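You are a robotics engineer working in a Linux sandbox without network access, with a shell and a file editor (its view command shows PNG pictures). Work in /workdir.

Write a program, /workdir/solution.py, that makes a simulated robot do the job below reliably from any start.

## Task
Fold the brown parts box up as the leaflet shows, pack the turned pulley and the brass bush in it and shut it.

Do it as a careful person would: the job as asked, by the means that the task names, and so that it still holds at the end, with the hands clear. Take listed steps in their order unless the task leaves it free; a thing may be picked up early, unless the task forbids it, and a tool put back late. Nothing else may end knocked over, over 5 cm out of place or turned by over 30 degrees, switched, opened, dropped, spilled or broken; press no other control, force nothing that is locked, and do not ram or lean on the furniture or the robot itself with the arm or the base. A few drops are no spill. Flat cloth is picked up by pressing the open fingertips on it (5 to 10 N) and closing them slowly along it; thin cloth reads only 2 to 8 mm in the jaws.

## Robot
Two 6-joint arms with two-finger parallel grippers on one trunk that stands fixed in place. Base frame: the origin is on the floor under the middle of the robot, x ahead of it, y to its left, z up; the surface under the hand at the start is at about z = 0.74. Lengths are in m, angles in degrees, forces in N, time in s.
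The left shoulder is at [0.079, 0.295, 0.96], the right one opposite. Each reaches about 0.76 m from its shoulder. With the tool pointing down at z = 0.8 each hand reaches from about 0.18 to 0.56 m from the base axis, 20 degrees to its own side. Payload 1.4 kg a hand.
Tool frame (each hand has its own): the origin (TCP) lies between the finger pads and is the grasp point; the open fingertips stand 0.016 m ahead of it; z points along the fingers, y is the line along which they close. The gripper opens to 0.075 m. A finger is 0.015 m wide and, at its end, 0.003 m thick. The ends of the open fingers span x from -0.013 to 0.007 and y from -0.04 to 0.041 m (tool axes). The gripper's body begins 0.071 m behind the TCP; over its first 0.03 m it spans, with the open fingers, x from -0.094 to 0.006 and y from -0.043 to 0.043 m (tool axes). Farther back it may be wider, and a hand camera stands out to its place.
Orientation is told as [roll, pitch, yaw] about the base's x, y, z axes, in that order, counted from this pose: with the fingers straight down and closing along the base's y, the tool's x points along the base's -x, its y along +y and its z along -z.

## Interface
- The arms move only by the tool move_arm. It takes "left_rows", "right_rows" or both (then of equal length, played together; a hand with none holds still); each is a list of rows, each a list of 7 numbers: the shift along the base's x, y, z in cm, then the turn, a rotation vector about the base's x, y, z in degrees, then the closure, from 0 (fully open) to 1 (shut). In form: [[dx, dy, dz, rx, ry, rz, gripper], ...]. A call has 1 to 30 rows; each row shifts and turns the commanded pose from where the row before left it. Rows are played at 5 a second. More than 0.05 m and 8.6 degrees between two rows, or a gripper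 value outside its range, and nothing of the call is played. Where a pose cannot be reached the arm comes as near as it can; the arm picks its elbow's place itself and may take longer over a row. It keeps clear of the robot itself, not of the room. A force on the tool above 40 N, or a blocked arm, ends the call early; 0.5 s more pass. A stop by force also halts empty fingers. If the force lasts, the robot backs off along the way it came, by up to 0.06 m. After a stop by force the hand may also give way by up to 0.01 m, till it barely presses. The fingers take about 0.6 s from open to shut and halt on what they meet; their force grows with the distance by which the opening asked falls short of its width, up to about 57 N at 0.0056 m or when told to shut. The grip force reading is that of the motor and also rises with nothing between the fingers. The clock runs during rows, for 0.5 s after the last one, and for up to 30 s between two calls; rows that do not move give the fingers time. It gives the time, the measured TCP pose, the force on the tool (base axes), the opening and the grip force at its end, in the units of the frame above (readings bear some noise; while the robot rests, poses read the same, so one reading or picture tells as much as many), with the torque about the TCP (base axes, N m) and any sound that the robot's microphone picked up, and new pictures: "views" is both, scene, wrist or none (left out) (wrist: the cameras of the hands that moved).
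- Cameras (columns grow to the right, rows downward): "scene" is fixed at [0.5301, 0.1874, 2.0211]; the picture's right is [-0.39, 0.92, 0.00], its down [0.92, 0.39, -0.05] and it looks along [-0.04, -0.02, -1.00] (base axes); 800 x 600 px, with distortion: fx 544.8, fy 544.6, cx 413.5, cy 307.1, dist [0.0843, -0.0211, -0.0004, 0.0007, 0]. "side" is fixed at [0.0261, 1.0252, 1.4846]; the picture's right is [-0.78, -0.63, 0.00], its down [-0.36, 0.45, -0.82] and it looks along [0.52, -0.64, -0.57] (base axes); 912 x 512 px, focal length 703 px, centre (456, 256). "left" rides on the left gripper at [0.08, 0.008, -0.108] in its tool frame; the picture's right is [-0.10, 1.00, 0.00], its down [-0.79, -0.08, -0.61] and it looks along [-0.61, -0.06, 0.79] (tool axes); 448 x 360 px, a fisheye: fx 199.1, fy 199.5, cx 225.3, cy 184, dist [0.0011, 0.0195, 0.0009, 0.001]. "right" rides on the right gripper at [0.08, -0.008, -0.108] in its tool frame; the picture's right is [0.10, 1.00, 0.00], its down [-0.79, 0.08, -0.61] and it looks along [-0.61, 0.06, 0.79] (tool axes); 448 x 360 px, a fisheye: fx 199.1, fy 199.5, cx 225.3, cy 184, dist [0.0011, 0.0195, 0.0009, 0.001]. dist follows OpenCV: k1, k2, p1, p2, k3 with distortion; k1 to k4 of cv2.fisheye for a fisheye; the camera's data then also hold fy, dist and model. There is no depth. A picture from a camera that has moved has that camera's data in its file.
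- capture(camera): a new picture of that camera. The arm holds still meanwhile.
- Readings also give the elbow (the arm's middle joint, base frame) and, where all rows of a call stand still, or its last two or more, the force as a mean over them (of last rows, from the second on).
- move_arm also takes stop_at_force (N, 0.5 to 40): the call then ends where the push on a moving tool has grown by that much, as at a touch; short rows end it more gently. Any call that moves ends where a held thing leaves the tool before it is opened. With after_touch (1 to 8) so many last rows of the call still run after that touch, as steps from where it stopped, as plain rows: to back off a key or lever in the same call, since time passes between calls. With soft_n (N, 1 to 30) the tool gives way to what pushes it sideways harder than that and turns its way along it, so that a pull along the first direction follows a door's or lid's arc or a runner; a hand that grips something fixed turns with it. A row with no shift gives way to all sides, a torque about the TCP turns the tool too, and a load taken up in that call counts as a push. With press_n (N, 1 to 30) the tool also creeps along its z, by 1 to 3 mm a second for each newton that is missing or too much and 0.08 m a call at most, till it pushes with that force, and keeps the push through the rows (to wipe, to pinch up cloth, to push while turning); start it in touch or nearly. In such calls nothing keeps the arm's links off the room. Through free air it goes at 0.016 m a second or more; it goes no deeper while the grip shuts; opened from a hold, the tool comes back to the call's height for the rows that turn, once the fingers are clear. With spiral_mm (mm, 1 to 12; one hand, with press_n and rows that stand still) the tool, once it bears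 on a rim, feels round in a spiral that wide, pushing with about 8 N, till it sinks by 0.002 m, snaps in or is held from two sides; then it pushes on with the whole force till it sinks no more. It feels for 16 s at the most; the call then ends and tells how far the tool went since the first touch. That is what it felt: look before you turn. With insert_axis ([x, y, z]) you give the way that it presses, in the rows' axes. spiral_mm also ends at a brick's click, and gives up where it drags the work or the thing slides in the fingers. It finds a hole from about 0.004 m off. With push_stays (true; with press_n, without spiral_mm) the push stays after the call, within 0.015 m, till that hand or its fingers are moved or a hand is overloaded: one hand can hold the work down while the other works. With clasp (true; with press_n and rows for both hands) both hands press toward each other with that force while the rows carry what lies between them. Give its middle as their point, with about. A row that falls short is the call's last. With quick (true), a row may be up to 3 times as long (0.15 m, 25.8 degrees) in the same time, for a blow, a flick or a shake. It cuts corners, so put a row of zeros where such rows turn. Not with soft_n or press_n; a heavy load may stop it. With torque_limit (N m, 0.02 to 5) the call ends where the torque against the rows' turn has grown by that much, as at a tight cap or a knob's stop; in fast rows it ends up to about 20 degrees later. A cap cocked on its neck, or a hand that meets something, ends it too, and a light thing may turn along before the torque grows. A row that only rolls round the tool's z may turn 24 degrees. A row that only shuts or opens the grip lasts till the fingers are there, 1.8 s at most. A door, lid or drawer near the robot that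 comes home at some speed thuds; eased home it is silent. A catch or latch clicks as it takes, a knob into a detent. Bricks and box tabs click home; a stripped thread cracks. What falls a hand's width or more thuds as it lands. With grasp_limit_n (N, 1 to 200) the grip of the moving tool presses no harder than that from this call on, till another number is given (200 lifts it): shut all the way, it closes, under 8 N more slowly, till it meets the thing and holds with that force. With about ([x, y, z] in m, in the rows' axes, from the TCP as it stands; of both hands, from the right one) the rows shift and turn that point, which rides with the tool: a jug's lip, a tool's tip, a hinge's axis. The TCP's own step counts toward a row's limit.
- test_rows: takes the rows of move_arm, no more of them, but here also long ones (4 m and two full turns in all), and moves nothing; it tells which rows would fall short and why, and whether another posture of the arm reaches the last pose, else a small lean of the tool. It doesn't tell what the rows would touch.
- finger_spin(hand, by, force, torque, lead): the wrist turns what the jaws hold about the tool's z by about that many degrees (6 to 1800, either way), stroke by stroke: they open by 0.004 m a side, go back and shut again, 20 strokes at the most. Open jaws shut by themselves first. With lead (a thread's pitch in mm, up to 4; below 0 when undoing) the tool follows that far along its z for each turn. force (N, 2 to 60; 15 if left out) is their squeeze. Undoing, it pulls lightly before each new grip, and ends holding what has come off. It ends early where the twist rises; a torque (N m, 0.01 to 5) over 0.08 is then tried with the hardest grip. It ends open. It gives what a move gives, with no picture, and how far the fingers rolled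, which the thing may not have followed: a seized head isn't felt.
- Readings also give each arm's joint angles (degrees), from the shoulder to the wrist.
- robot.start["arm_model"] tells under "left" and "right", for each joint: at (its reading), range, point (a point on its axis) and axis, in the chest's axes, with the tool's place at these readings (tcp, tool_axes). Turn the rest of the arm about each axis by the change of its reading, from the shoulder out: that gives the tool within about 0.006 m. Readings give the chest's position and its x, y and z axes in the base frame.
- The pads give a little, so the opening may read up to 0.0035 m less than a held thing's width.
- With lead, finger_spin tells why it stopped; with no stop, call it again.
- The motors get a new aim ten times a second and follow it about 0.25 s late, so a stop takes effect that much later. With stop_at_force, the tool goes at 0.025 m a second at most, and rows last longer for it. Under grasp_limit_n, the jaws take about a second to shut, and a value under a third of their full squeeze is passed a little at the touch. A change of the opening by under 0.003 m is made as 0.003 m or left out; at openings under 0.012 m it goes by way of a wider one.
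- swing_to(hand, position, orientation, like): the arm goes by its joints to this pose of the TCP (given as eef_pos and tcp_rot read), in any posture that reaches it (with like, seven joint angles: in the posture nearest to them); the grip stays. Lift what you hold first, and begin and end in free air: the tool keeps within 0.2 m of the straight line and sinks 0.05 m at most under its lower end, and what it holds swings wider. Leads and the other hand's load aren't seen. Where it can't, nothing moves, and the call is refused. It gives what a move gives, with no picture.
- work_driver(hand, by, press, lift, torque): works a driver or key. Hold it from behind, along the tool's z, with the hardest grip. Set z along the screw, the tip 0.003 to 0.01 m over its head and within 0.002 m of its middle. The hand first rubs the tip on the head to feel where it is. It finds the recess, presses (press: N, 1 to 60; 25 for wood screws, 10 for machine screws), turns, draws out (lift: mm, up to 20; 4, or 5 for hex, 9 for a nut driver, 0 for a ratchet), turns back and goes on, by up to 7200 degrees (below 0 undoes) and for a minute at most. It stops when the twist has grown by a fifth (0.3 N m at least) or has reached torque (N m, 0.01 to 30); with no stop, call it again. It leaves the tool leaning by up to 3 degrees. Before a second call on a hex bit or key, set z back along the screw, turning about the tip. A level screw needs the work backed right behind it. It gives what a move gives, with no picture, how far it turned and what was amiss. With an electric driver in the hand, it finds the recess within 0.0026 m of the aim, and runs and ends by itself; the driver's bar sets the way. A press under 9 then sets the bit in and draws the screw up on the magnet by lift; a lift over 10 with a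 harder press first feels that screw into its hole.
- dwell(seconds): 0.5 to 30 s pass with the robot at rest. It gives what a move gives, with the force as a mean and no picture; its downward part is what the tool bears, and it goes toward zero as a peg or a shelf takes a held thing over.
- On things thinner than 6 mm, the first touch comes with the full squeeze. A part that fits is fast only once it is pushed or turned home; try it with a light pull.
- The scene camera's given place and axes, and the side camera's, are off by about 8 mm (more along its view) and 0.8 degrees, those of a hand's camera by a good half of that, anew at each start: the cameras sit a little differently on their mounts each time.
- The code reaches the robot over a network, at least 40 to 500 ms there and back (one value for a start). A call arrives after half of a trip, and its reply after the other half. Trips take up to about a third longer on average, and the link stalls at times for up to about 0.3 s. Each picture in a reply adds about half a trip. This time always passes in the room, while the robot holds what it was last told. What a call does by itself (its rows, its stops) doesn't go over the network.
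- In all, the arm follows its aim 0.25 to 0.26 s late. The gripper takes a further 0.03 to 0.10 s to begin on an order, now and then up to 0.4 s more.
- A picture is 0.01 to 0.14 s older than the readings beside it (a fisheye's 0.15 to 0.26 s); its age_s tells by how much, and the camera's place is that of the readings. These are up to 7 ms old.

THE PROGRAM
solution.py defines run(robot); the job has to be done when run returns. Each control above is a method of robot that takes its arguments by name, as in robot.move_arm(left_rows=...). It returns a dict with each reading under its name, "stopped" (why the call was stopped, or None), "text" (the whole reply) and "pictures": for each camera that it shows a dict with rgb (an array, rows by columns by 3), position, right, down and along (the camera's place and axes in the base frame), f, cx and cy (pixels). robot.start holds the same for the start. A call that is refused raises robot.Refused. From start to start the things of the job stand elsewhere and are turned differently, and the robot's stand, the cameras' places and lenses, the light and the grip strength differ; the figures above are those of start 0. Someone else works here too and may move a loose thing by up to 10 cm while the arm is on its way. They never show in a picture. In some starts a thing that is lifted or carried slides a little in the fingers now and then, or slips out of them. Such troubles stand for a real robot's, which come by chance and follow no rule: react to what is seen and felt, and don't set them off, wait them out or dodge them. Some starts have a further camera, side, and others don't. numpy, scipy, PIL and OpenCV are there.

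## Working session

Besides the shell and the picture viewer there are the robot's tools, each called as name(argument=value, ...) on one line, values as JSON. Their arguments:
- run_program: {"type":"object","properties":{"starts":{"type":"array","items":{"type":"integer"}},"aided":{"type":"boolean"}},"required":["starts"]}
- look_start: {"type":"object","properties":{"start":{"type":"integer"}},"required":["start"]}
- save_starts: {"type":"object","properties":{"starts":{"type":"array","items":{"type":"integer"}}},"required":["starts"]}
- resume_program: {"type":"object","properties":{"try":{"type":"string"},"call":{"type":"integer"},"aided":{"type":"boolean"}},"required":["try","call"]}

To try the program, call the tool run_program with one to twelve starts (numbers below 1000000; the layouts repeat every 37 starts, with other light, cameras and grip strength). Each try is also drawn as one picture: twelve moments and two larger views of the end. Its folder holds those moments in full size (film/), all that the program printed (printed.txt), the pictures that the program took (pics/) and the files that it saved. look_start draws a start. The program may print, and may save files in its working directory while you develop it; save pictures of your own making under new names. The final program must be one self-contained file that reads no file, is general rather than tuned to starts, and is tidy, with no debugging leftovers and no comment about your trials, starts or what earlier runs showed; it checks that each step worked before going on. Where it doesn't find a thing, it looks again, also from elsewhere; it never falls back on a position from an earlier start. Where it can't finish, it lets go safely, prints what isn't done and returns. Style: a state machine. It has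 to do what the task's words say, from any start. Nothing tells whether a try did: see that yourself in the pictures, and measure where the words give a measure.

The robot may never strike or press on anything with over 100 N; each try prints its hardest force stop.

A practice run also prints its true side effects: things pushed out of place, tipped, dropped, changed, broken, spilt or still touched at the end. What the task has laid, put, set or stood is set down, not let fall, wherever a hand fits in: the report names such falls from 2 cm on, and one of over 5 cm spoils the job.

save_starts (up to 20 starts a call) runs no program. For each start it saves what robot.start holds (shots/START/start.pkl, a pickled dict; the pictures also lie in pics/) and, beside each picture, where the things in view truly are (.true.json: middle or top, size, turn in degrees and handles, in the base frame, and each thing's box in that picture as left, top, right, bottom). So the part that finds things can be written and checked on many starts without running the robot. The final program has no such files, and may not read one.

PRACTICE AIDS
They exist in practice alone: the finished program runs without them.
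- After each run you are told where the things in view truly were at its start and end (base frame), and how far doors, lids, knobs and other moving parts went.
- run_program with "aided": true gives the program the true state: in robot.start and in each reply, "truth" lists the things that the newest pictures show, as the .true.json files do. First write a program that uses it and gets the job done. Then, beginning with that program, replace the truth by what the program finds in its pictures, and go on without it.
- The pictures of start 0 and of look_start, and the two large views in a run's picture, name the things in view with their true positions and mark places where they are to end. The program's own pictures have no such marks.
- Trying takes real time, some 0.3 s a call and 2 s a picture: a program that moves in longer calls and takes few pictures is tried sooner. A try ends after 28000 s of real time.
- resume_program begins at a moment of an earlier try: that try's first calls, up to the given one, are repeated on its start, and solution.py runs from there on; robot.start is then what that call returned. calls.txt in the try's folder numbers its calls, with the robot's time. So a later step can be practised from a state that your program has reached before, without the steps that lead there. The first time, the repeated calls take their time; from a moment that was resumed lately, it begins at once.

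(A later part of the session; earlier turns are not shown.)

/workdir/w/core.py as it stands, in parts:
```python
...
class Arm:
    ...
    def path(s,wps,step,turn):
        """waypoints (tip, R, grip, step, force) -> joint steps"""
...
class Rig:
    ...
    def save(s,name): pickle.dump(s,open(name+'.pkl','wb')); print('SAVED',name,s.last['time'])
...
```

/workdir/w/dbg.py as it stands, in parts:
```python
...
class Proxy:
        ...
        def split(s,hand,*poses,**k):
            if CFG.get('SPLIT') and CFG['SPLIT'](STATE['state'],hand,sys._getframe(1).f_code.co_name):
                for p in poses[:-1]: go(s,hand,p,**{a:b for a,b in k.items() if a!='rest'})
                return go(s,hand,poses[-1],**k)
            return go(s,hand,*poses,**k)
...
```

View /workdir/runs/139_start4001/film.png

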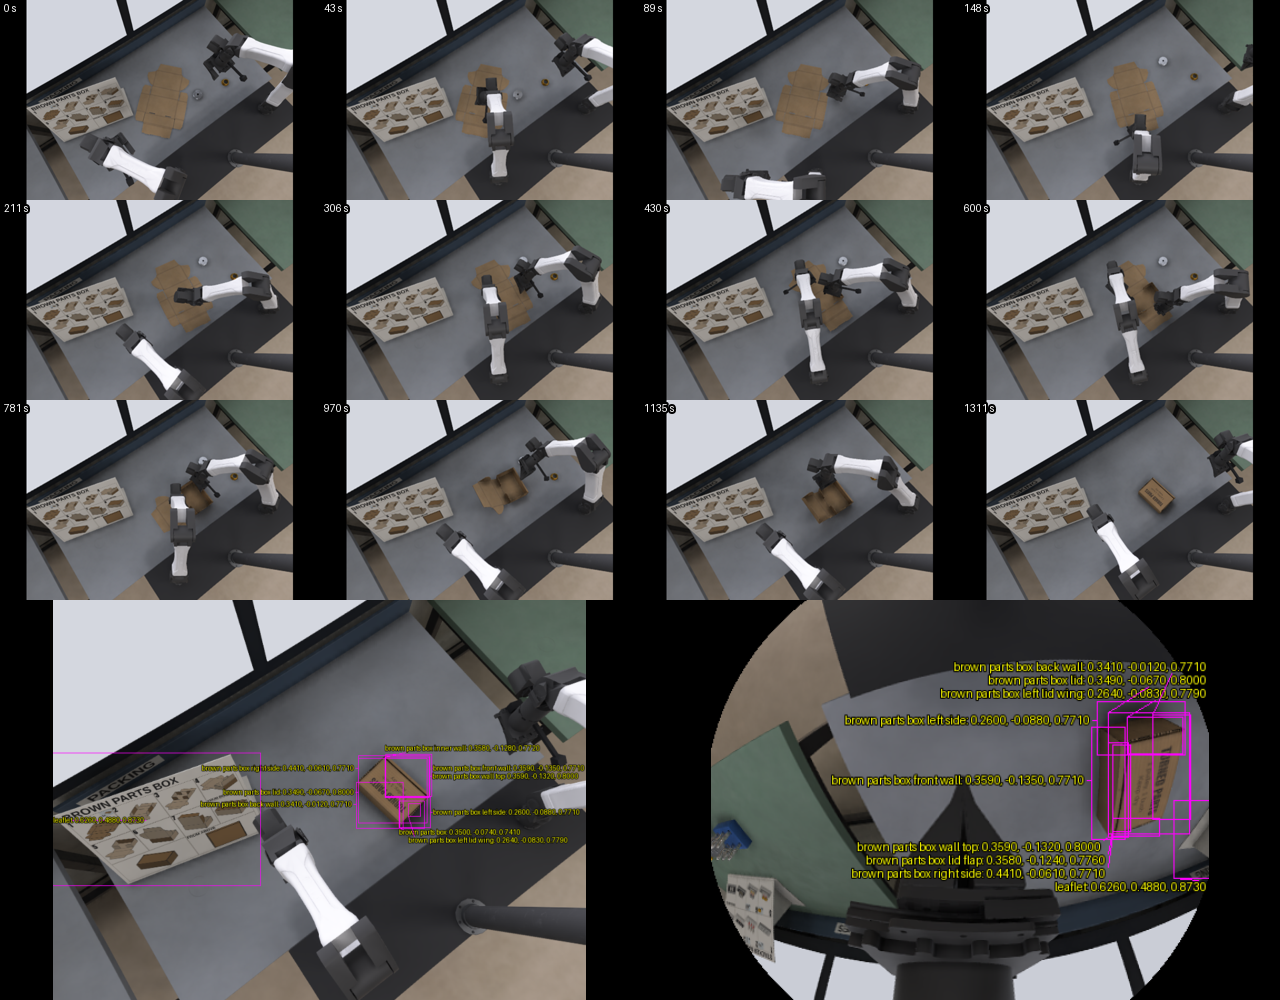

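View /workdir/runs/139_start4028/film.png

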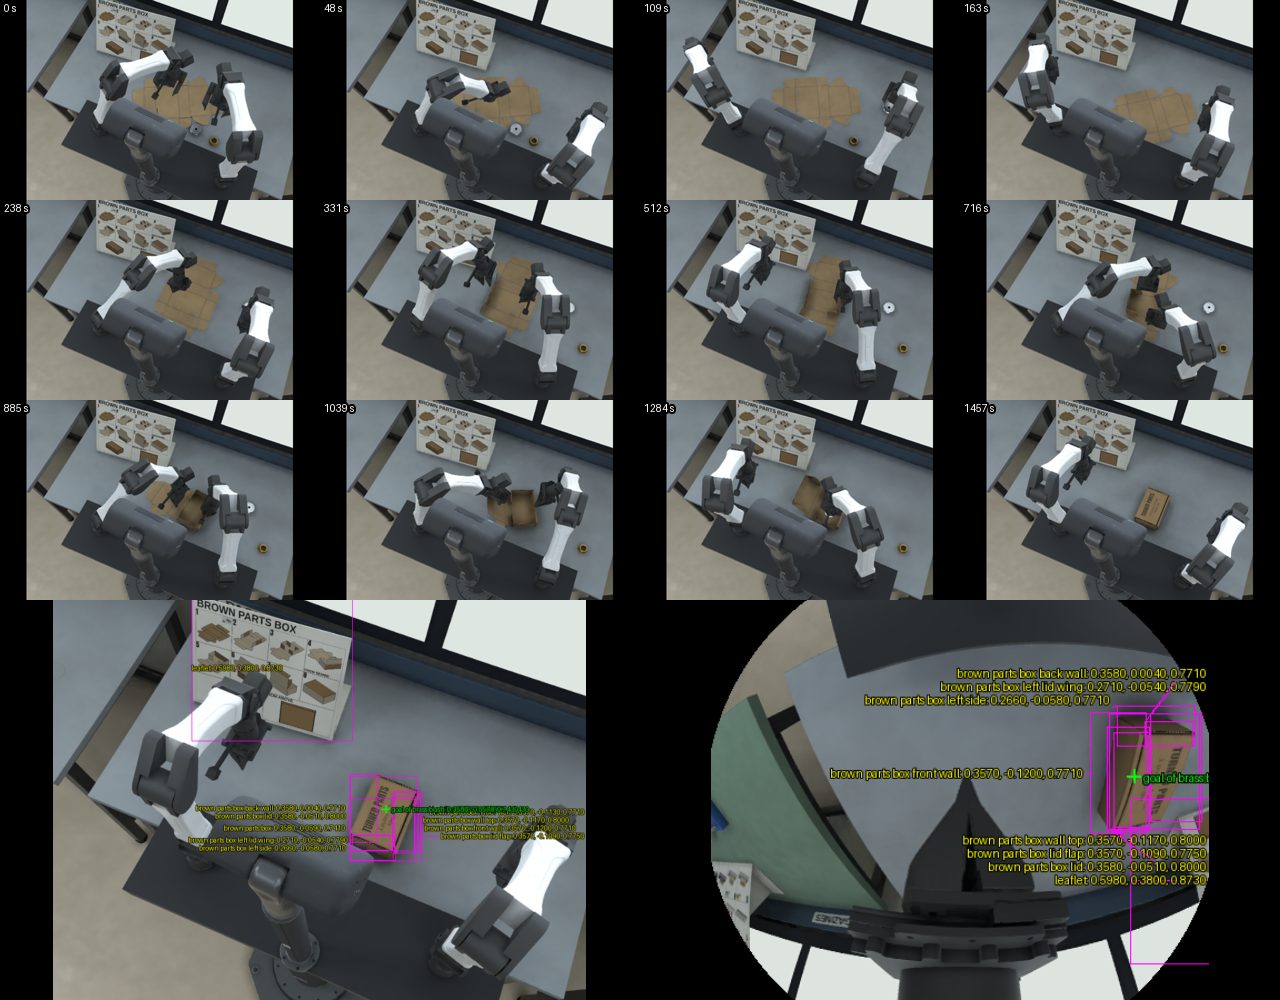

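```bash
cd /workdir; ls runs/139_start4001 runs/139_start4001/film; ls runs/139_start4001/pics | wc -l; ls runs/139_start4001/pics | tail -30
```

```text
runs/139_start4001:
calls.txt
film
film.png
pics
printed.txt
solution.py

runs/139_start4001/film:
00_0s.png
01_43s.png
02_89s.png
03_148s.png
04_211s.png
05_306s.png
06_430s.png
07_600s.png
08_781s.png
09_970s.png
10_1135s.png
11_1311s.png
214
556_right.json
556_right.png
559_right.json
559_right.png
561_right.json
561_right.png
564_right.json
564_right.png
566_right.json
566_right.png
579_right.json
579_right.png
582_right.json
582_right.png
585_right.json
585_right.png
589_right.json
589_right.png
591_right.json
591_right.png
605_right.json
605_right.png
608_left.json
608_left.png
611_right.json
611_right.png
622_right.json
622_right.png
642_left.json
642_left.png
```

```bash
cd /workdir && ls runs/139_start4028/pics | grep png | tail -16 | tr '\n' ' '; python3 - <<'E'
from PIL import Image, ImageDraw
import glob,os
rows=[]
for s in (4001,4028):
    f=sorted(glob.glob(f'runs/139_start{s}/pics/*_right.png')+glob.glob(f'runs/139_start{s}/pics/*_left.png'))[-8:]
    rows+= [f[:4],f[4:]]
W,H=448,360
im=Image.new('RGB',(W*4,H*4))
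for r,fs in enumerate(rows):
    for c,f in enumerate(fs):
        a=Image.open(f).convert('RGB'); ImageDraw.Draw(a).text((4,4),f.split('/')[1][-4:]+' '+os.path.basename(f),fill='yellow'); im.paste(a,(c*W,r*H))
im.resize((W*4*3//4,H*3)).save('/tmp/v.png')
E
```

```text
600_right.png 602_right.png 616_right.png 619_right.png 622_right.png 625_right.png 627_right.png 641_right.png 644_right.png 647_right.png 649_right.png 663_right.png 666_left.png 669_right.png 679_right.png 700_left.png 
```

View /tmp/v.png

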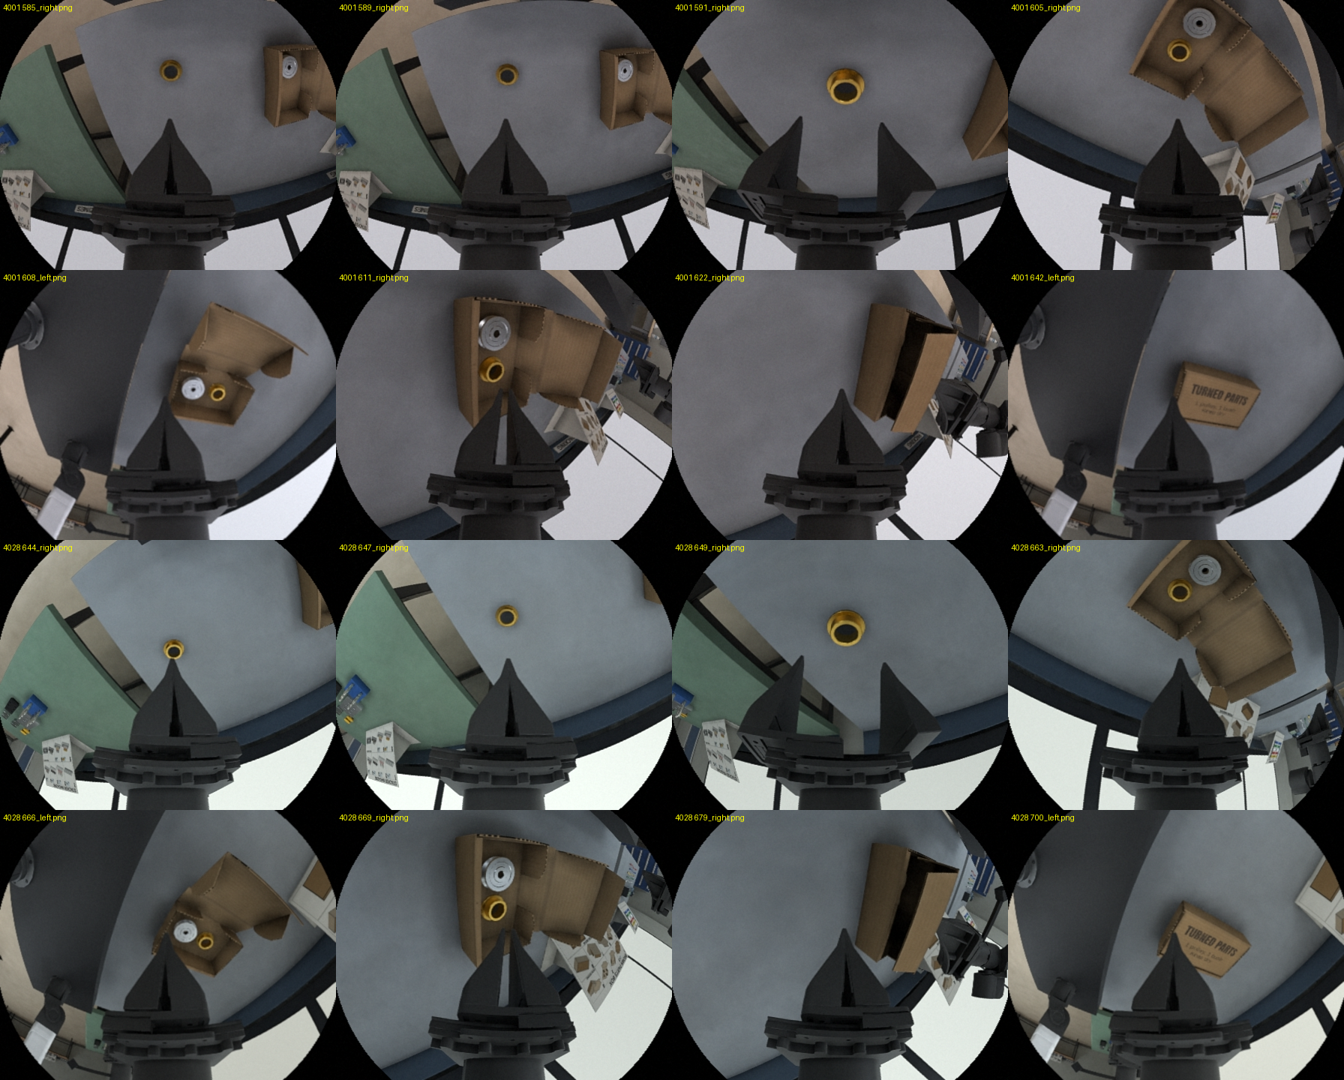

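```bash
cd /workdir && cat src/j_job.py
```

```text
# ---------------------------------------------------------------- the job

class Job(Hands):
    """A state machine: each state does one step, checks it and names the next state. After a setback the hands
    back off and the state begins again from what is seen."""

    TRIES = 6
    AFTER_SETBACK = dict.fromkeys(('shut', 'press', 'reopen'), 'check_lid')
    GOALS = {'survey': 'the box is not folded, the parts are not packed and the box is not shut',
             'pack': 'the parts are not both packed and the box is not shut',
             'check_lid': 'the box is not shut'}
    # Postures over the blank: x, y, z, tilt, spin and lean.
    CALIBRATION = ((0, 0, 130, 0, 0, 0), (-40, 40, 90, -15, 50, 15), (-40, -40, 70, 20, 70, -15),
                   (30, 0, 60, 25, -20, 25), (0, 50, 60, -10, -70, -25), (-60, -40, 60, 15, -50, 0),
                   (0, 0, 60, 30, 0, -25))

    def __init__(self, robot):
        super().__init__(robot)
        self.views = [View(robot.start['pictures'][hand], self.arms[hand]) for hand in HANDS]
        self.tries, self.undone = Counter(), self.GOALS['survey']

    def run(self, state='survey'):
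        while state != 'done':
            self.undone = self.GOALS.get(state, self.undone)
            self.tries[state] += 1
            if self.tries[state] > self.TRIES:
                print(f'Stopped at the step "{state}": {self.undone}.')
                return
            try:
                state = self.enter(state)
            except (Setback, self.rig.robot.Refused) as setback:
                print(f'{state}: {setback}')
                self.back_off()
                if isinstance(setback, NoWay) and self.station and self.tries[state] > 1:
                    self.planner.shun(self.station, self.box.place)
                state = self.AFTER_SETBACK.get(state, state)
        print('The box is folded, packed and shut.')

    def enter(self, state):
        return getattr(self, state)()

    def back_off(self):
        """Lets go of everything and takes the hands out of the way."""
        for hand, arm in self.arms.items():
            if self.rig.carrying and hand == 'right' and arm.opening > 20:
                with suppress(Setback):
                    pose = arm.measured()
                    self.rig.move(hand, [raised(pose, 4 - pose.at[2], opening=0, step=5)], stop_at_force=8)
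        self.rig.carrying = False
        for hand, arm in self.arms.items():
            with suppress(Setback):
                pose = arm.measured()
                opening = pose.opening + 14 if arm.aim.opening < pose.opening - .8 else pose.opening
                self.rig.move(hand, [pose._replace(opening=min(opening, FULL_OPENING))], rest=3, grasp_limit_n=200)
        low = [hand for hand, arm in self.arms.items() if arm.aimed().at[2] < 160]
        for step, waiting in (self.withdraw, low), (self.rig.resync, list(HANDS)), (self.park, list(HANDS)):
            for hand in HANDS * 2:
                if hand in waiting:
                    with suppress(Setback):
                        step(hand)
                        waiting.remove(hand)

    # -------- getting ready

    def survey(self):
        """Looks at the table from high up and finds the flat blank."""
        def lookout(arm, heading, radius):
            return outward(arm, vec(*arm.root[:2], 290) + about_z(heading)[:, 0] * radius, 16, opening=0)

        for hand, arm in self.arms.items():
            self.rig.move(hand, [lookout(arm, azimuth(arm, arm.aimed().at), 260)])
        for heading, radius in (20, 200), (-35, 220):
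            for side, (hand, arm) in zip((1, -1), self.arms.items()):
                self.rig.fly(hand, lookout(arm, side * heading, radius), 3)
                self.views.append(self.view(hand))
        for self.box.place in self.box.search(self.views + [View(self.rig.picture('scene'))]):
            if sum(self.box.locate(view.refresh(), calibrate=True) for view in self.views[::-1]) >= 2:
                self.room.draw([view.refresh() for view in self.views], self.box.place)
                return 'calibrate'
        self.box.place = None
        raise Setback('the flat blank is nowhere to be seen')

    def study_blank(self, rounds):
        """Looks at the flat blank in many postures, from which the arms' errors follow."""
        for hand in HANDS:
            side = 1 if hand == 'left' else -1
            self.park(other(hand))
            for x, y, z, tilt, spin, lean in rounds:
                at = vec(*self.box.place[:2]) + (x, side * (y + 30), z)
                with suppress(NoWay):
                    self.fly(hand, self.viewpoint(hand, at, (tilt, tilt + 12), side * spin, side * lean), 3)
                    self.views.append(self.view(hand))
                    self.box.locate(self.views[-1], calibrate=True)
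            if self.box.lessons[hand] < 3:
                raise Setback(f'the {hand} camera does not see the blank well')

    def calibrate(self):
        self.study_blank(self.CALIBRATION[:4])
        self.room.draw([view.refresh() for view in self.views], self.box.place)
        self.planner = Planner(self.rig, self.room)
        return 'clear'

    def clear(self):
        """Finds the parts and sets them down where the folding won't sweep them away."""
        views = [view for view in self.views[::-1] if view.arm.hand == 'right']
        for part in PARTS:
            seen = (self.spot_part(view, part, vec(400, -120), 280) for view in views)
            if part.name not in self.parts and (at := next((at for at in seen if at is not None), None)) is not None:
                self.parts[part.name] = at
        area = self.planner.work_area(self.box.place)
        for part in PARTS:
            at = self.parts[part.name] if part.name in self.parts else self.find(part)
            if area.query(at)[0] < 60 or self.planner.reach('right', at, PACKING_TILT) < 10:
                self.put_aside(part, area)
        return 'place'

    def place(self):
        self.park('right')
        self.look('left')
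        self.bring_to('sides')
        self.study_blank(self.CALIBRATION[1:])
        return 'sides'

    # -------- the leaflet's steps

    def sides(self):
        for hand, fold in SIDES.items():
            if self.box.angles[fold.name] < 81:
                self.bring_to('sides')
                if self.fold_over(hand, fold) < 81:
                    raise Setback(f'the {fold.name} does not stand')
                self.box.angles.update({f'{hand} {end} ear': -20 for end in END_NAME.values()})
        return 'ears'

    def ears(self):
        for ear in EARS:
            name = ear_name(*ear)
            if self.box.angles[name] < EAR_IN:
                self.bring_to(name)
                if self.turn_ear(*ear) < EAR_IN - 15:
                    raise Setback(f'the {name} has sprung back')
        self.park(*HANDS)
        return 'front_wall'

    def front_angles(self):
        """The angles of the front wall, and of the inner wall against it."""
        wall, top, inner = (self.box.angles[name] for name in ROLLED)
        return wall, top + inner

    def look_at_front(self):
        guesses = [dict(zip(ROLLED, (wall, min(bend, 45), max(bend - 45, 0))))
                   for wall in range(0, 90, 10) for bend in range(0, 130, 15)]
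        self.look('right', guesses + [ROLLED], vec(-70, -110, 150))
        return self.front_angles()

    def front_wall(self):
        """Lifts the front wall and the inner wall off the table, so that the jaws get round them."""
        self.bring_to('front')
        self.park('right')
        self.hold('left', INNER_WALL.holder, INNER_WALL.holding)
        if self.front_angles()[1] < 25:
            self.approach('right', INNER_WALL.beyond(10, 0))
            self.poke('right', INNER_WALL, INNER_WALL.end, INNER_WALL.thrust, 4)
            self.box.angles['wall top'] = 41
            if self.look_at_front()[1] < 25:
                raise Setback('the inner wall is still flat')
        wall = self.front_angles()[0]
        if wall < 35:
            fold = FRONT_WALL
            self.fly('right', self.above('right', in_world(self.box.place, FRONT_START), 88))
            self.go('right', FRONT_START, rest=1)
            if wall < 10:
                self.go('right', *CURL, rest=1)
                self.rig.wait(5)
            self.go('right', fold.beyond(25, 15, fold.lean, step=10), fold.beyond(15, 4.5, fold.lean), rest=1)
            self.go('right', fold.beyond(0, 4.5, fold.lean),
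                    *(fold.push(angle, 14) for angle in np.linspace(18, fold.end, 10)), rest=1)
            self.rig.wait(8)
            self.go('right', fold.push(70, 14, 0), fold.push(55, 14, 0), fold.push(45, 14, 0, 15),
                    fold.beyond(30, 45, fold.lean))
            self.box.angles['front wall'] = springs_back_to(86)
            if self.look_at_front()[0] < 35:
                raise Setback('the front wall does not stay up')
        self.withdraw('left')
        return 'roll'

    def roll(self):
        """Rolls the inner wall over the ears and presses its tabs into their slots."""
        if self.tries['roll'] > 1 and self.look_at_front()[0] < 35:
            return 'front_wall'
        self.bring_to('front')
        self.hold('left', ROLL_HOLDER)
        if self.box.angles['front wall'] < 80:
            self.roll_inner_wall()
        else:
            self.approach('right', OVER_THE_ROLL, 80)
            self.go('right', OVER_THE_ROLL, astride(9, 36), rest=1)
        for _ in range(5):
            if 'click' not in self.rig.heard:
                self.seat_tabs()
        self.go('right', astride(90, 24)._replace(step=15))
        self.let_go('left')
        if self.look_at_front()[0] < 80 or 'click' not in self.rig.heard:
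            raise Setback('the tabs have not clicked home')
        self.box.angles.update(ROLLED)
        return 'back_wall'

    def roll_inner_wall(self):
        """The inner wall first rides on the ears and drags them in. Eased off, it lets them spring back."""
        def follows(poses):
            for pose in poses:
                self.go('right', pose)
            return self.tip('right')[2] < poses[-1].at[2] + 15

        entry, self.rig.heard = roll(35, 20, 30, 55, load=0), ''
        self.fly('right', in_world(self.box.place, shifted(entry, 0, -20, 70)))
        self.go('right', entry._replace(step=15), rest=1)
        if not (follows(ROLL_UP) and any(follows(ROLL_OVER) for _ in range(3)) and follows(ROLL_DOWN)):
            raise Setback('the inner wall has jammed on the ears')
        self.go('right', astride(28, 28, 3), astride(20, 33, 2), astride(9, 36), rest=1)
        self.box.angles.update(ROLLED)

    def seat_tabs(self):
        """A hard pinch drags the tabs to their slots; a light one lets the rear pad take the inner wall down."""
        for opening in 30, 26, 22, 18, 14, 8, 0:
            self.go('right', astride(9, opening), rest=3)
        if self.arms['right'].opening < 4 and 'click' not in self.rig.heard:
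            raise Setback('the jaws have missed the rolled wall')
        self.press_down((8, 18))
        self.go('right', astride(22, 24), rest=1)
        self.go('right', astride(22, 0), rest=5, grasp_limit_n=10)
        self.press_down((5, 10, 14, 18, 22) if self.arms['right'].opening < 12 else ())

    def press_down(self, forces):
        """Pushes the pinched wall down till both tabs click, and opens the jaws."""
        for force in forces:
            if self.rig.heard.count('click') < 2 and self.tip('right')[2] > 6:
                self.go('right', astride(self.tip('right')[2] - 2, 0, force=-force * Z), rest=2)
        height = self.tip('right')[2]
        self.go('right', astride(height, 0), rest=1)
        self.go('right', astride(height, 24), rest=2, grasp_limit_n=200)

    def look_at_back_wall(self):
        self.look('left', between({'back wall': (0, 56)}), vec(-120, 80, 200))
        return self.box.angles['back wall']

    def back_wall(self):
        """Tips the box forward by its front wall to get the left fingers under the lid, and pushes that up."""
        wall = self.look_at_back_wall() if self.tries['back_wall'] > 1 else 0
        self.bring_to('back wall')
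        self.park('left')
        self.approach('right', ROUND_THE_ROLL, 70)
        self.go('right', ROUND_THE_ROLL, rest=1)
        self.go('right', ON_THE_ROLL, rest=3)
        if not 6.5 < self.arms['right'].opening < 14:
            raise Setback('the jaws have missed the front wall')
        entry = flat_lid_push(wall - 8, gap=5) if wall > 10 else UNDER_THE_FLAP
        self.fly('left', in_world(self.box.place, shifted(entry, 0, 35, 60)))
        self.go('left', shifted(entry, 0, 35, 0), rest=1)
        self.go('right', *(tipped(ON_THE_ROLL, angle) for angle in (6, 12, 18)), rest=2)
        self.go('left', entry, rest=1)
        self.go('right', *(tipped(ON_THE_ROLL, angle) for angle in (12, 6, 0)), ON_THE_ROLL._replace(force=-12 * Z))
        self.go('left', *(flat_lid_push(angle, .6) for angle in sweep(max(wall, 8), WALL_UP + 6, 8)), rest=1)
        self.rig.wait(8)
        self.go('left', *map(flat_lid_push, (80, 70, 60, 50)), flat_lid_push(45, gap=25))
        self.box.angles['back wall'] = WALL_AT_REST
        self.withdraw('left')
        self.go('right', ON_THE_ROLL, rest=1)
        self.go('right', ROUND_THE_ROLL, rest=2)
        self.let_go('right')
        if self.look_at_back_wall() < 30:
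            raise Setback('the back wall does not stay up')
        return 'wings_and_flap'

    def look_at_turn(self, turn):
        hand, at = LOOKOUTS[turn.name]
        self.park(other(hand))
        self.look(hand, between({'flap': (-16, 0), 'back wall': (24, 48), turn.name: (0, int(turn.rest))}, 8), at)
        return self.box.angles[turn.name]

    def wings_and_flap(self):
        for turn in TURNS:
            if self.box.angles[turn.name] < turn.enough:
                self.bring_to(turn.name)
                if self.tries['wings_and_flap'] == 1 or self.look_at_turn(turn) < turn.enough:
                    self.turn_in(turn)
                if self.look_at_turn(turn) < turn.enough:
                    raise Setback(f'the {turn.name} has sprung back')
        return 'pack'

    def turn_in(self, turn):
        """Turns a wing or the flap far enough over to spring back to its place."""
        start, grip = self.box.angles[turn.name], partial(turn.grip, self.box.angles['back wall'])
        way = [angle for angle in sweep(start, turn.end, 5) if self.reaches('left', grip(angle))]
        if not way or way[0] != start or way[-1] < turn.end - 8:
            raise NoWay(f'the left hand cannot turn the {turn.name}')
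        self.hold_wall_top()
        self.approach('left', grip(start, 55, 45), 40)
        self.go('left', grip(start, 55, 45), grip(start, 55))
        self.pinch_card('left', grip(start))
        self.go('left', *map(grip, way), rest=1)
        self.rig.wait(8)
        self.box.angles[turn.name] = turn.rest
        self.go('left', *map(grip, sweep(way[-1], turn.rest, 7)))
        self.go('left', grip(turn.rest, 30), rest=1)
        self.go('left', grip(turn.rest, 30, 45))
        self.withdraw('right')

    def look_at_lid(self):
        """The angles of the back wall and the lid."""
        guesses = [{**guess, 'flap': flap} for guess in between({'back wall': (0, 96), 'lid': (0, 96)}, 8)
                   for flap in (28, 56, 88) if flap < 80 or sum(guess.values()) > 140]
        self.look('left', guesses, vec(-120, 80, 200))
        return self.box.angles['back wall'], self.box.angles['lid']

    def hold_wall_top(self):
        """Holds the box down by its front wall, which leaves the lid room to come over."""
        self.park('left')
        for shift in 0, -4:
            self.hold('right', shifted(TOP_HOLDER, 0, shift, 0), vec(0, 6, -22), 60)
            if self.tip('right')[1] < TOP_HOLDER.at[1] + shift + 5:
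                return
            self.withdraw('right')
        raise Setback('the right hand slips off the front wall')

    def lift_lid(self):
        """Lifts the lid and the back wall by the flap, till they stay high enough to be pushed from behind."""
        wall, lid, flap = (self.box.angles[name] for name in ('back wall', 'lid', 'flap'))
        self.approach('left', flap_pinch(wall, flap, 30, 50, lid), 50)
        self.go('left', flap_pinch(wall, flap, 30, 50, lid), flap_pinch(wall, flap, 30, 0, lid))
        self.pinch_card('left', flap_pinch(wall, flap, 0, 0, lid))
        lifts = [flap_pinch(max(angle, wall + lid / 2), flap, 0) for angle in (10, 20, 26, 35, 43, 50, 55, 60)]
        lifts = [pose for pose in lifts if self.reaches('left', pose)]
        self.go('left', *lifts, rest=1)
        self.rig.wait(6)
        self.go('left', *lifts[:1:-1])
        self.go('left', flap_pinch(26, flap, 30))
        self.go('left', flap_pinch(26, flap, 30, 50))
        self.box.angles.update({'back wall': 18, 'lid': 0})

    def raise_back_wall(self):
        """Pushes the lid from behind till the back wall stands."""
        if self.box.angles['back wall'] < 25:
            self.lift_lid()
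        wall, lid = self.box.angles['back wall'], max(0, self.box.angles['lid'])
        entry = lid_push(wall - 8, lid, gap=5)
        self.fly('left', in_world(self.box.place, shifted(entry, 0, 60, max(0, 80 - entry.at[2]))))
        self.go('left', shifted(entry, 0, 55, 0), entry, rest=1)
        self.go('left', *(lid_push(angle, lid, .7) for angle in sweep(wall, WALL_UP, 10)), rest=1)
        return lid

    def pack(self):
        """Sets the parts down in the box. One that has slipped into it is taken up again if the fingers fit."""
        self.box.foreign = .2
        for part in PARTS:
            if part.name not in self.packed:
                self.bring_to('lid')
                self.park('left')
                self.look('right')
                at = self.find(part)
                if not self.inside(at) and self.planner.reach('right', at, PACKING_TILT) < 5:
                    self.put_aside(part, cKDTree(self.box.points() * (1, 1, 0)))
                if not self.inside(at) or self.grip_in_box(part):
                    tilt, start = self.pick(part, (PACKING_TILT, 5, 22))
                    slot = -part.slot if any(taken @ part.slot > 0 for taken in self.packed.values()) else part.slot
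                    self.set_down(part, start, in_world(self.box.place, part_in_box(part, slot, tilt)), 80)
                    if not self.inside(self.find(part)):
                        raise Setback(f'the {part.name} is not in the box')
                self.packed[part.name] = self.in_box(self.parts.pop(part.name))
        return 'check_lid'

    def check_lid(self):
        """Sees how far the lid is shut and names what is left to do."""
        self.park('right')
        wall, lid = self.look_at_lid()
        if wall + lid < 170:
            return 'press' if wall + lid > 140 else 'reopen' if lid > 20 else 'shut'
        self.park('left')
        return 'done'

    def shut(self):
        """The left hand brings the lid over and then backs the box; the right one tucks the flap in."""
        self.bring_to('lid')
        self.hold_wall_top()
        lid = self.raise_back_wall()
        self.box.angles.update({'back wall': 60, 'lid': 45})
        if self.tries['shut'] > 1:  # a lid that has been creased before gives way, unless it is pushed near its hinge
            self.go('left', *(lid_push(WALL_UP, lid, 1.5, lower=lower) for lower in (0, 80)), rest=1)
            self.rig.wait(8)
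            self.go('left', *(lid_push(WALL_UP, angle, 1.5, lower=lower) for angle, lower in ((20, 78), (28, 40))))
            lid = 34
        self.go('left', *(lid_push(WALL_UP, angle, 1.5) for angle in np.linspace(lid, 46, 6)), rest=1)
        self.go('left', lid_push(WALL_UP, 38, .5), rest=1)
        if self.tip('left')[2] > lid_push(WALL_UP, 38).at[2] + 5:
            raise Setback('the wings have caught on the ears')
        self.go('right', TOP_HOLDER, shifted(TOP_HOLDER, 0, -4, 5), OFF_THE_TOP)
        self.go('left', *(lid_push(90, angle, 1.5) for angle in (48, 55, 60)), rest=3)
        self.box.angles.update({'back wall': 88, 'lid': 58})
        before = self.box.place
        self.glance('right', between({'lid': (48, 68), 'flap': (24, 64)}))
        if distance(self.box.place, before) > 25:
            raise Setback('the box has slid away')
        flap = self.box.angles['flap']
        self.go('right', BEFORE_TUCK, Tuck(55, flap).front_only(38, 58, 20),
                Tuck(55, flap).front_only(38, 58), Tuck(55, max(68, flap + 8)).front_only(38, 58), rest=1)
        self.go('left', lid_push(90, 60, gap=20), lid_push(90, 60)._replace(at=vec(0, 100, 125)),
                BACKSTOP._replace(at=vec(0, 100, 70)), BACKSTOP._replace(at=vec(0, 85, 14), step=20))
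        stop = self.come_down('left', in_world(self.box.place, BACKSTOP), 9)
        self.rig.move('left', [raised(stop, 7), stop._replace(step=4), stop._replace(force=-15 * Z)], rest=1)
        self.tuck()
        self.go('left', BACKSTOP._replace(at=vec(0, 88, 2)), BACKSTOP._replace(at=vec(0, 135, 50)))
        self.rig.wait(8)
        self.withdraw('right')
        self.box.angles.update({'back wall': 89, 'lid': 91, 'flap': 88})
        return 'check_lid'

    def tuck(self):
        """Bends the flap under, lowers the lid till the flap is behind the front wall, and pushes it home."""
        correction = np.zeros(3)
        bending = [Tuck(lid, flap).front_only(lean, opening) for lid, flap, lean, opening in (
            (54, 72, 36, 58), (53, 80, 32, 54), (52, 90, 28, 50), (52, 100, 25, 46), (53, 110, 24, 42))]
        lowering = [[Tuck(*angles).both() for angles in stage]
                    for stage in ([(55, 116)], [(59, 116), (63, 116)], [(66, 115), (70, 112)])]
        entering = [[Tuck(72, 108).both()]]
        entering += [[Tuck(lid, 90).rear_only(lean, opening, vec(0, *force))] for lid, lean, opening, force in (
            (73, 28, 41, (2, -2)), (75, 22, 43, (1, -3)), (77, 16, 46, (0, -3)), (79, 10, 48, (0, -3)))]
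        for number, stage in enumerate([bending, *lowering, *entering]):
            self.go('right', *(pose._replace(at=pose.at + correction) for pose in stage), rest=1)
            lag = stage[-1].at - self.tip('right')
            if number <= len(lowering):
                correction += np.clip(lag * (0, .5, .5), -3, 3)
        if lag[2] < -6:
            raise Setback('the flap has not gone in')
        self.go('right', *(Tuck(lid, 90).rear_only(lean, opening, -force * Z) for lid, lean, opening, force in (
            (84, 4, 43, 3), (90, 0, 42, 4), (90, 0, 42, 7))), rest=2)

    def press(self):
        """Presses down a lid whose flap is in."""
        self.park('left')
        self.hold('right', ON_THE_LID, -7 * Z)
        self.rig.wait(8)
        self.withdraw('right')
        return 'check_lid'

    def reopen(self):
        """A lid that has been down is too slack for tucking. Laid flat again, it gets its spring back."""
        self.bring_to('lid')
        self.park('left')
        self.approach('right', LAYING_BACK[0], 60)
        self.go('right', *LAYING_BACK, rest=1)
        self.rig.wait(10)
        self.box.angles.update({'back wall': 7, 'lid': 7})
        self.let_go('right')
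        if sum(self.look_at_lid()) > 35:
            raise Setback('the lid does not lie flat')
        self.fold_over('left', FLAP)
        return 'check_lid'


def run(robot):
    Job(robot).run()
```

```bash
cd /workdir && wc -l runs/139_start4025/calls.txt && sed -n 560,860p runs/139_start4025/calls.txt | cut -c1-150 | head -40; wc -l src/*.py
```

```text
802 runs/139_start4025/calls.txt
560 1360.4 s move_arm
561 1361.9 s move_arm
562 1362.1 s capture
563 1363.9 s move_arm
564 1367.3 s move_arm
565 1367.5 s capture
566 1368.6 s move_arm
567 1370.1 s move_arm
568 1370.3 s capture
569 1373.6 s move_arm
570 1373.8 s capture
571 1375.7 s move_arm
572 1377.1 s move_arm
573 1380.2 s move_arm
574 1381.3 s move_arm
575 1383.3 s move_arm
576 1386.8 s move_arm
577 1389.0 s move_arm
578 1390.5 s move_arm
579 1391.4 s swing_to
580 1392.4 s move_arm
581 1393.3 s swing_to
582 1394.8 s move_arm
583 1396.3 s move_arm
584 1398.2 s move_arm
585 1399.1 s swing_to
586 1400.0 s swing_to
587 1401.0 s move_arm
588 1405.1 s move_arm
589 1406.0 s move_arm
590 1410.5 s move_arm
591 1410.8 s capture
592 1412.2 s move_arm
593 1414.7 s move_arm
594 1414.9 s capture
595 1416.0 s move_arm
596 1418.5 s move_arm
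597 1418.8 s capture
598 1421.9 s move_arm
599 1422.1 s capture
   206 src/a_base.py
   211 src/b_arm.py
   216 src/c_view.py
   201 src/d_track.py
   166 src/e_rig.py
   231 src/f_poses.py
   223 src/g_plan.py
   385 src/h_hands.py
   461 src/j_job.py
  2300 total
```

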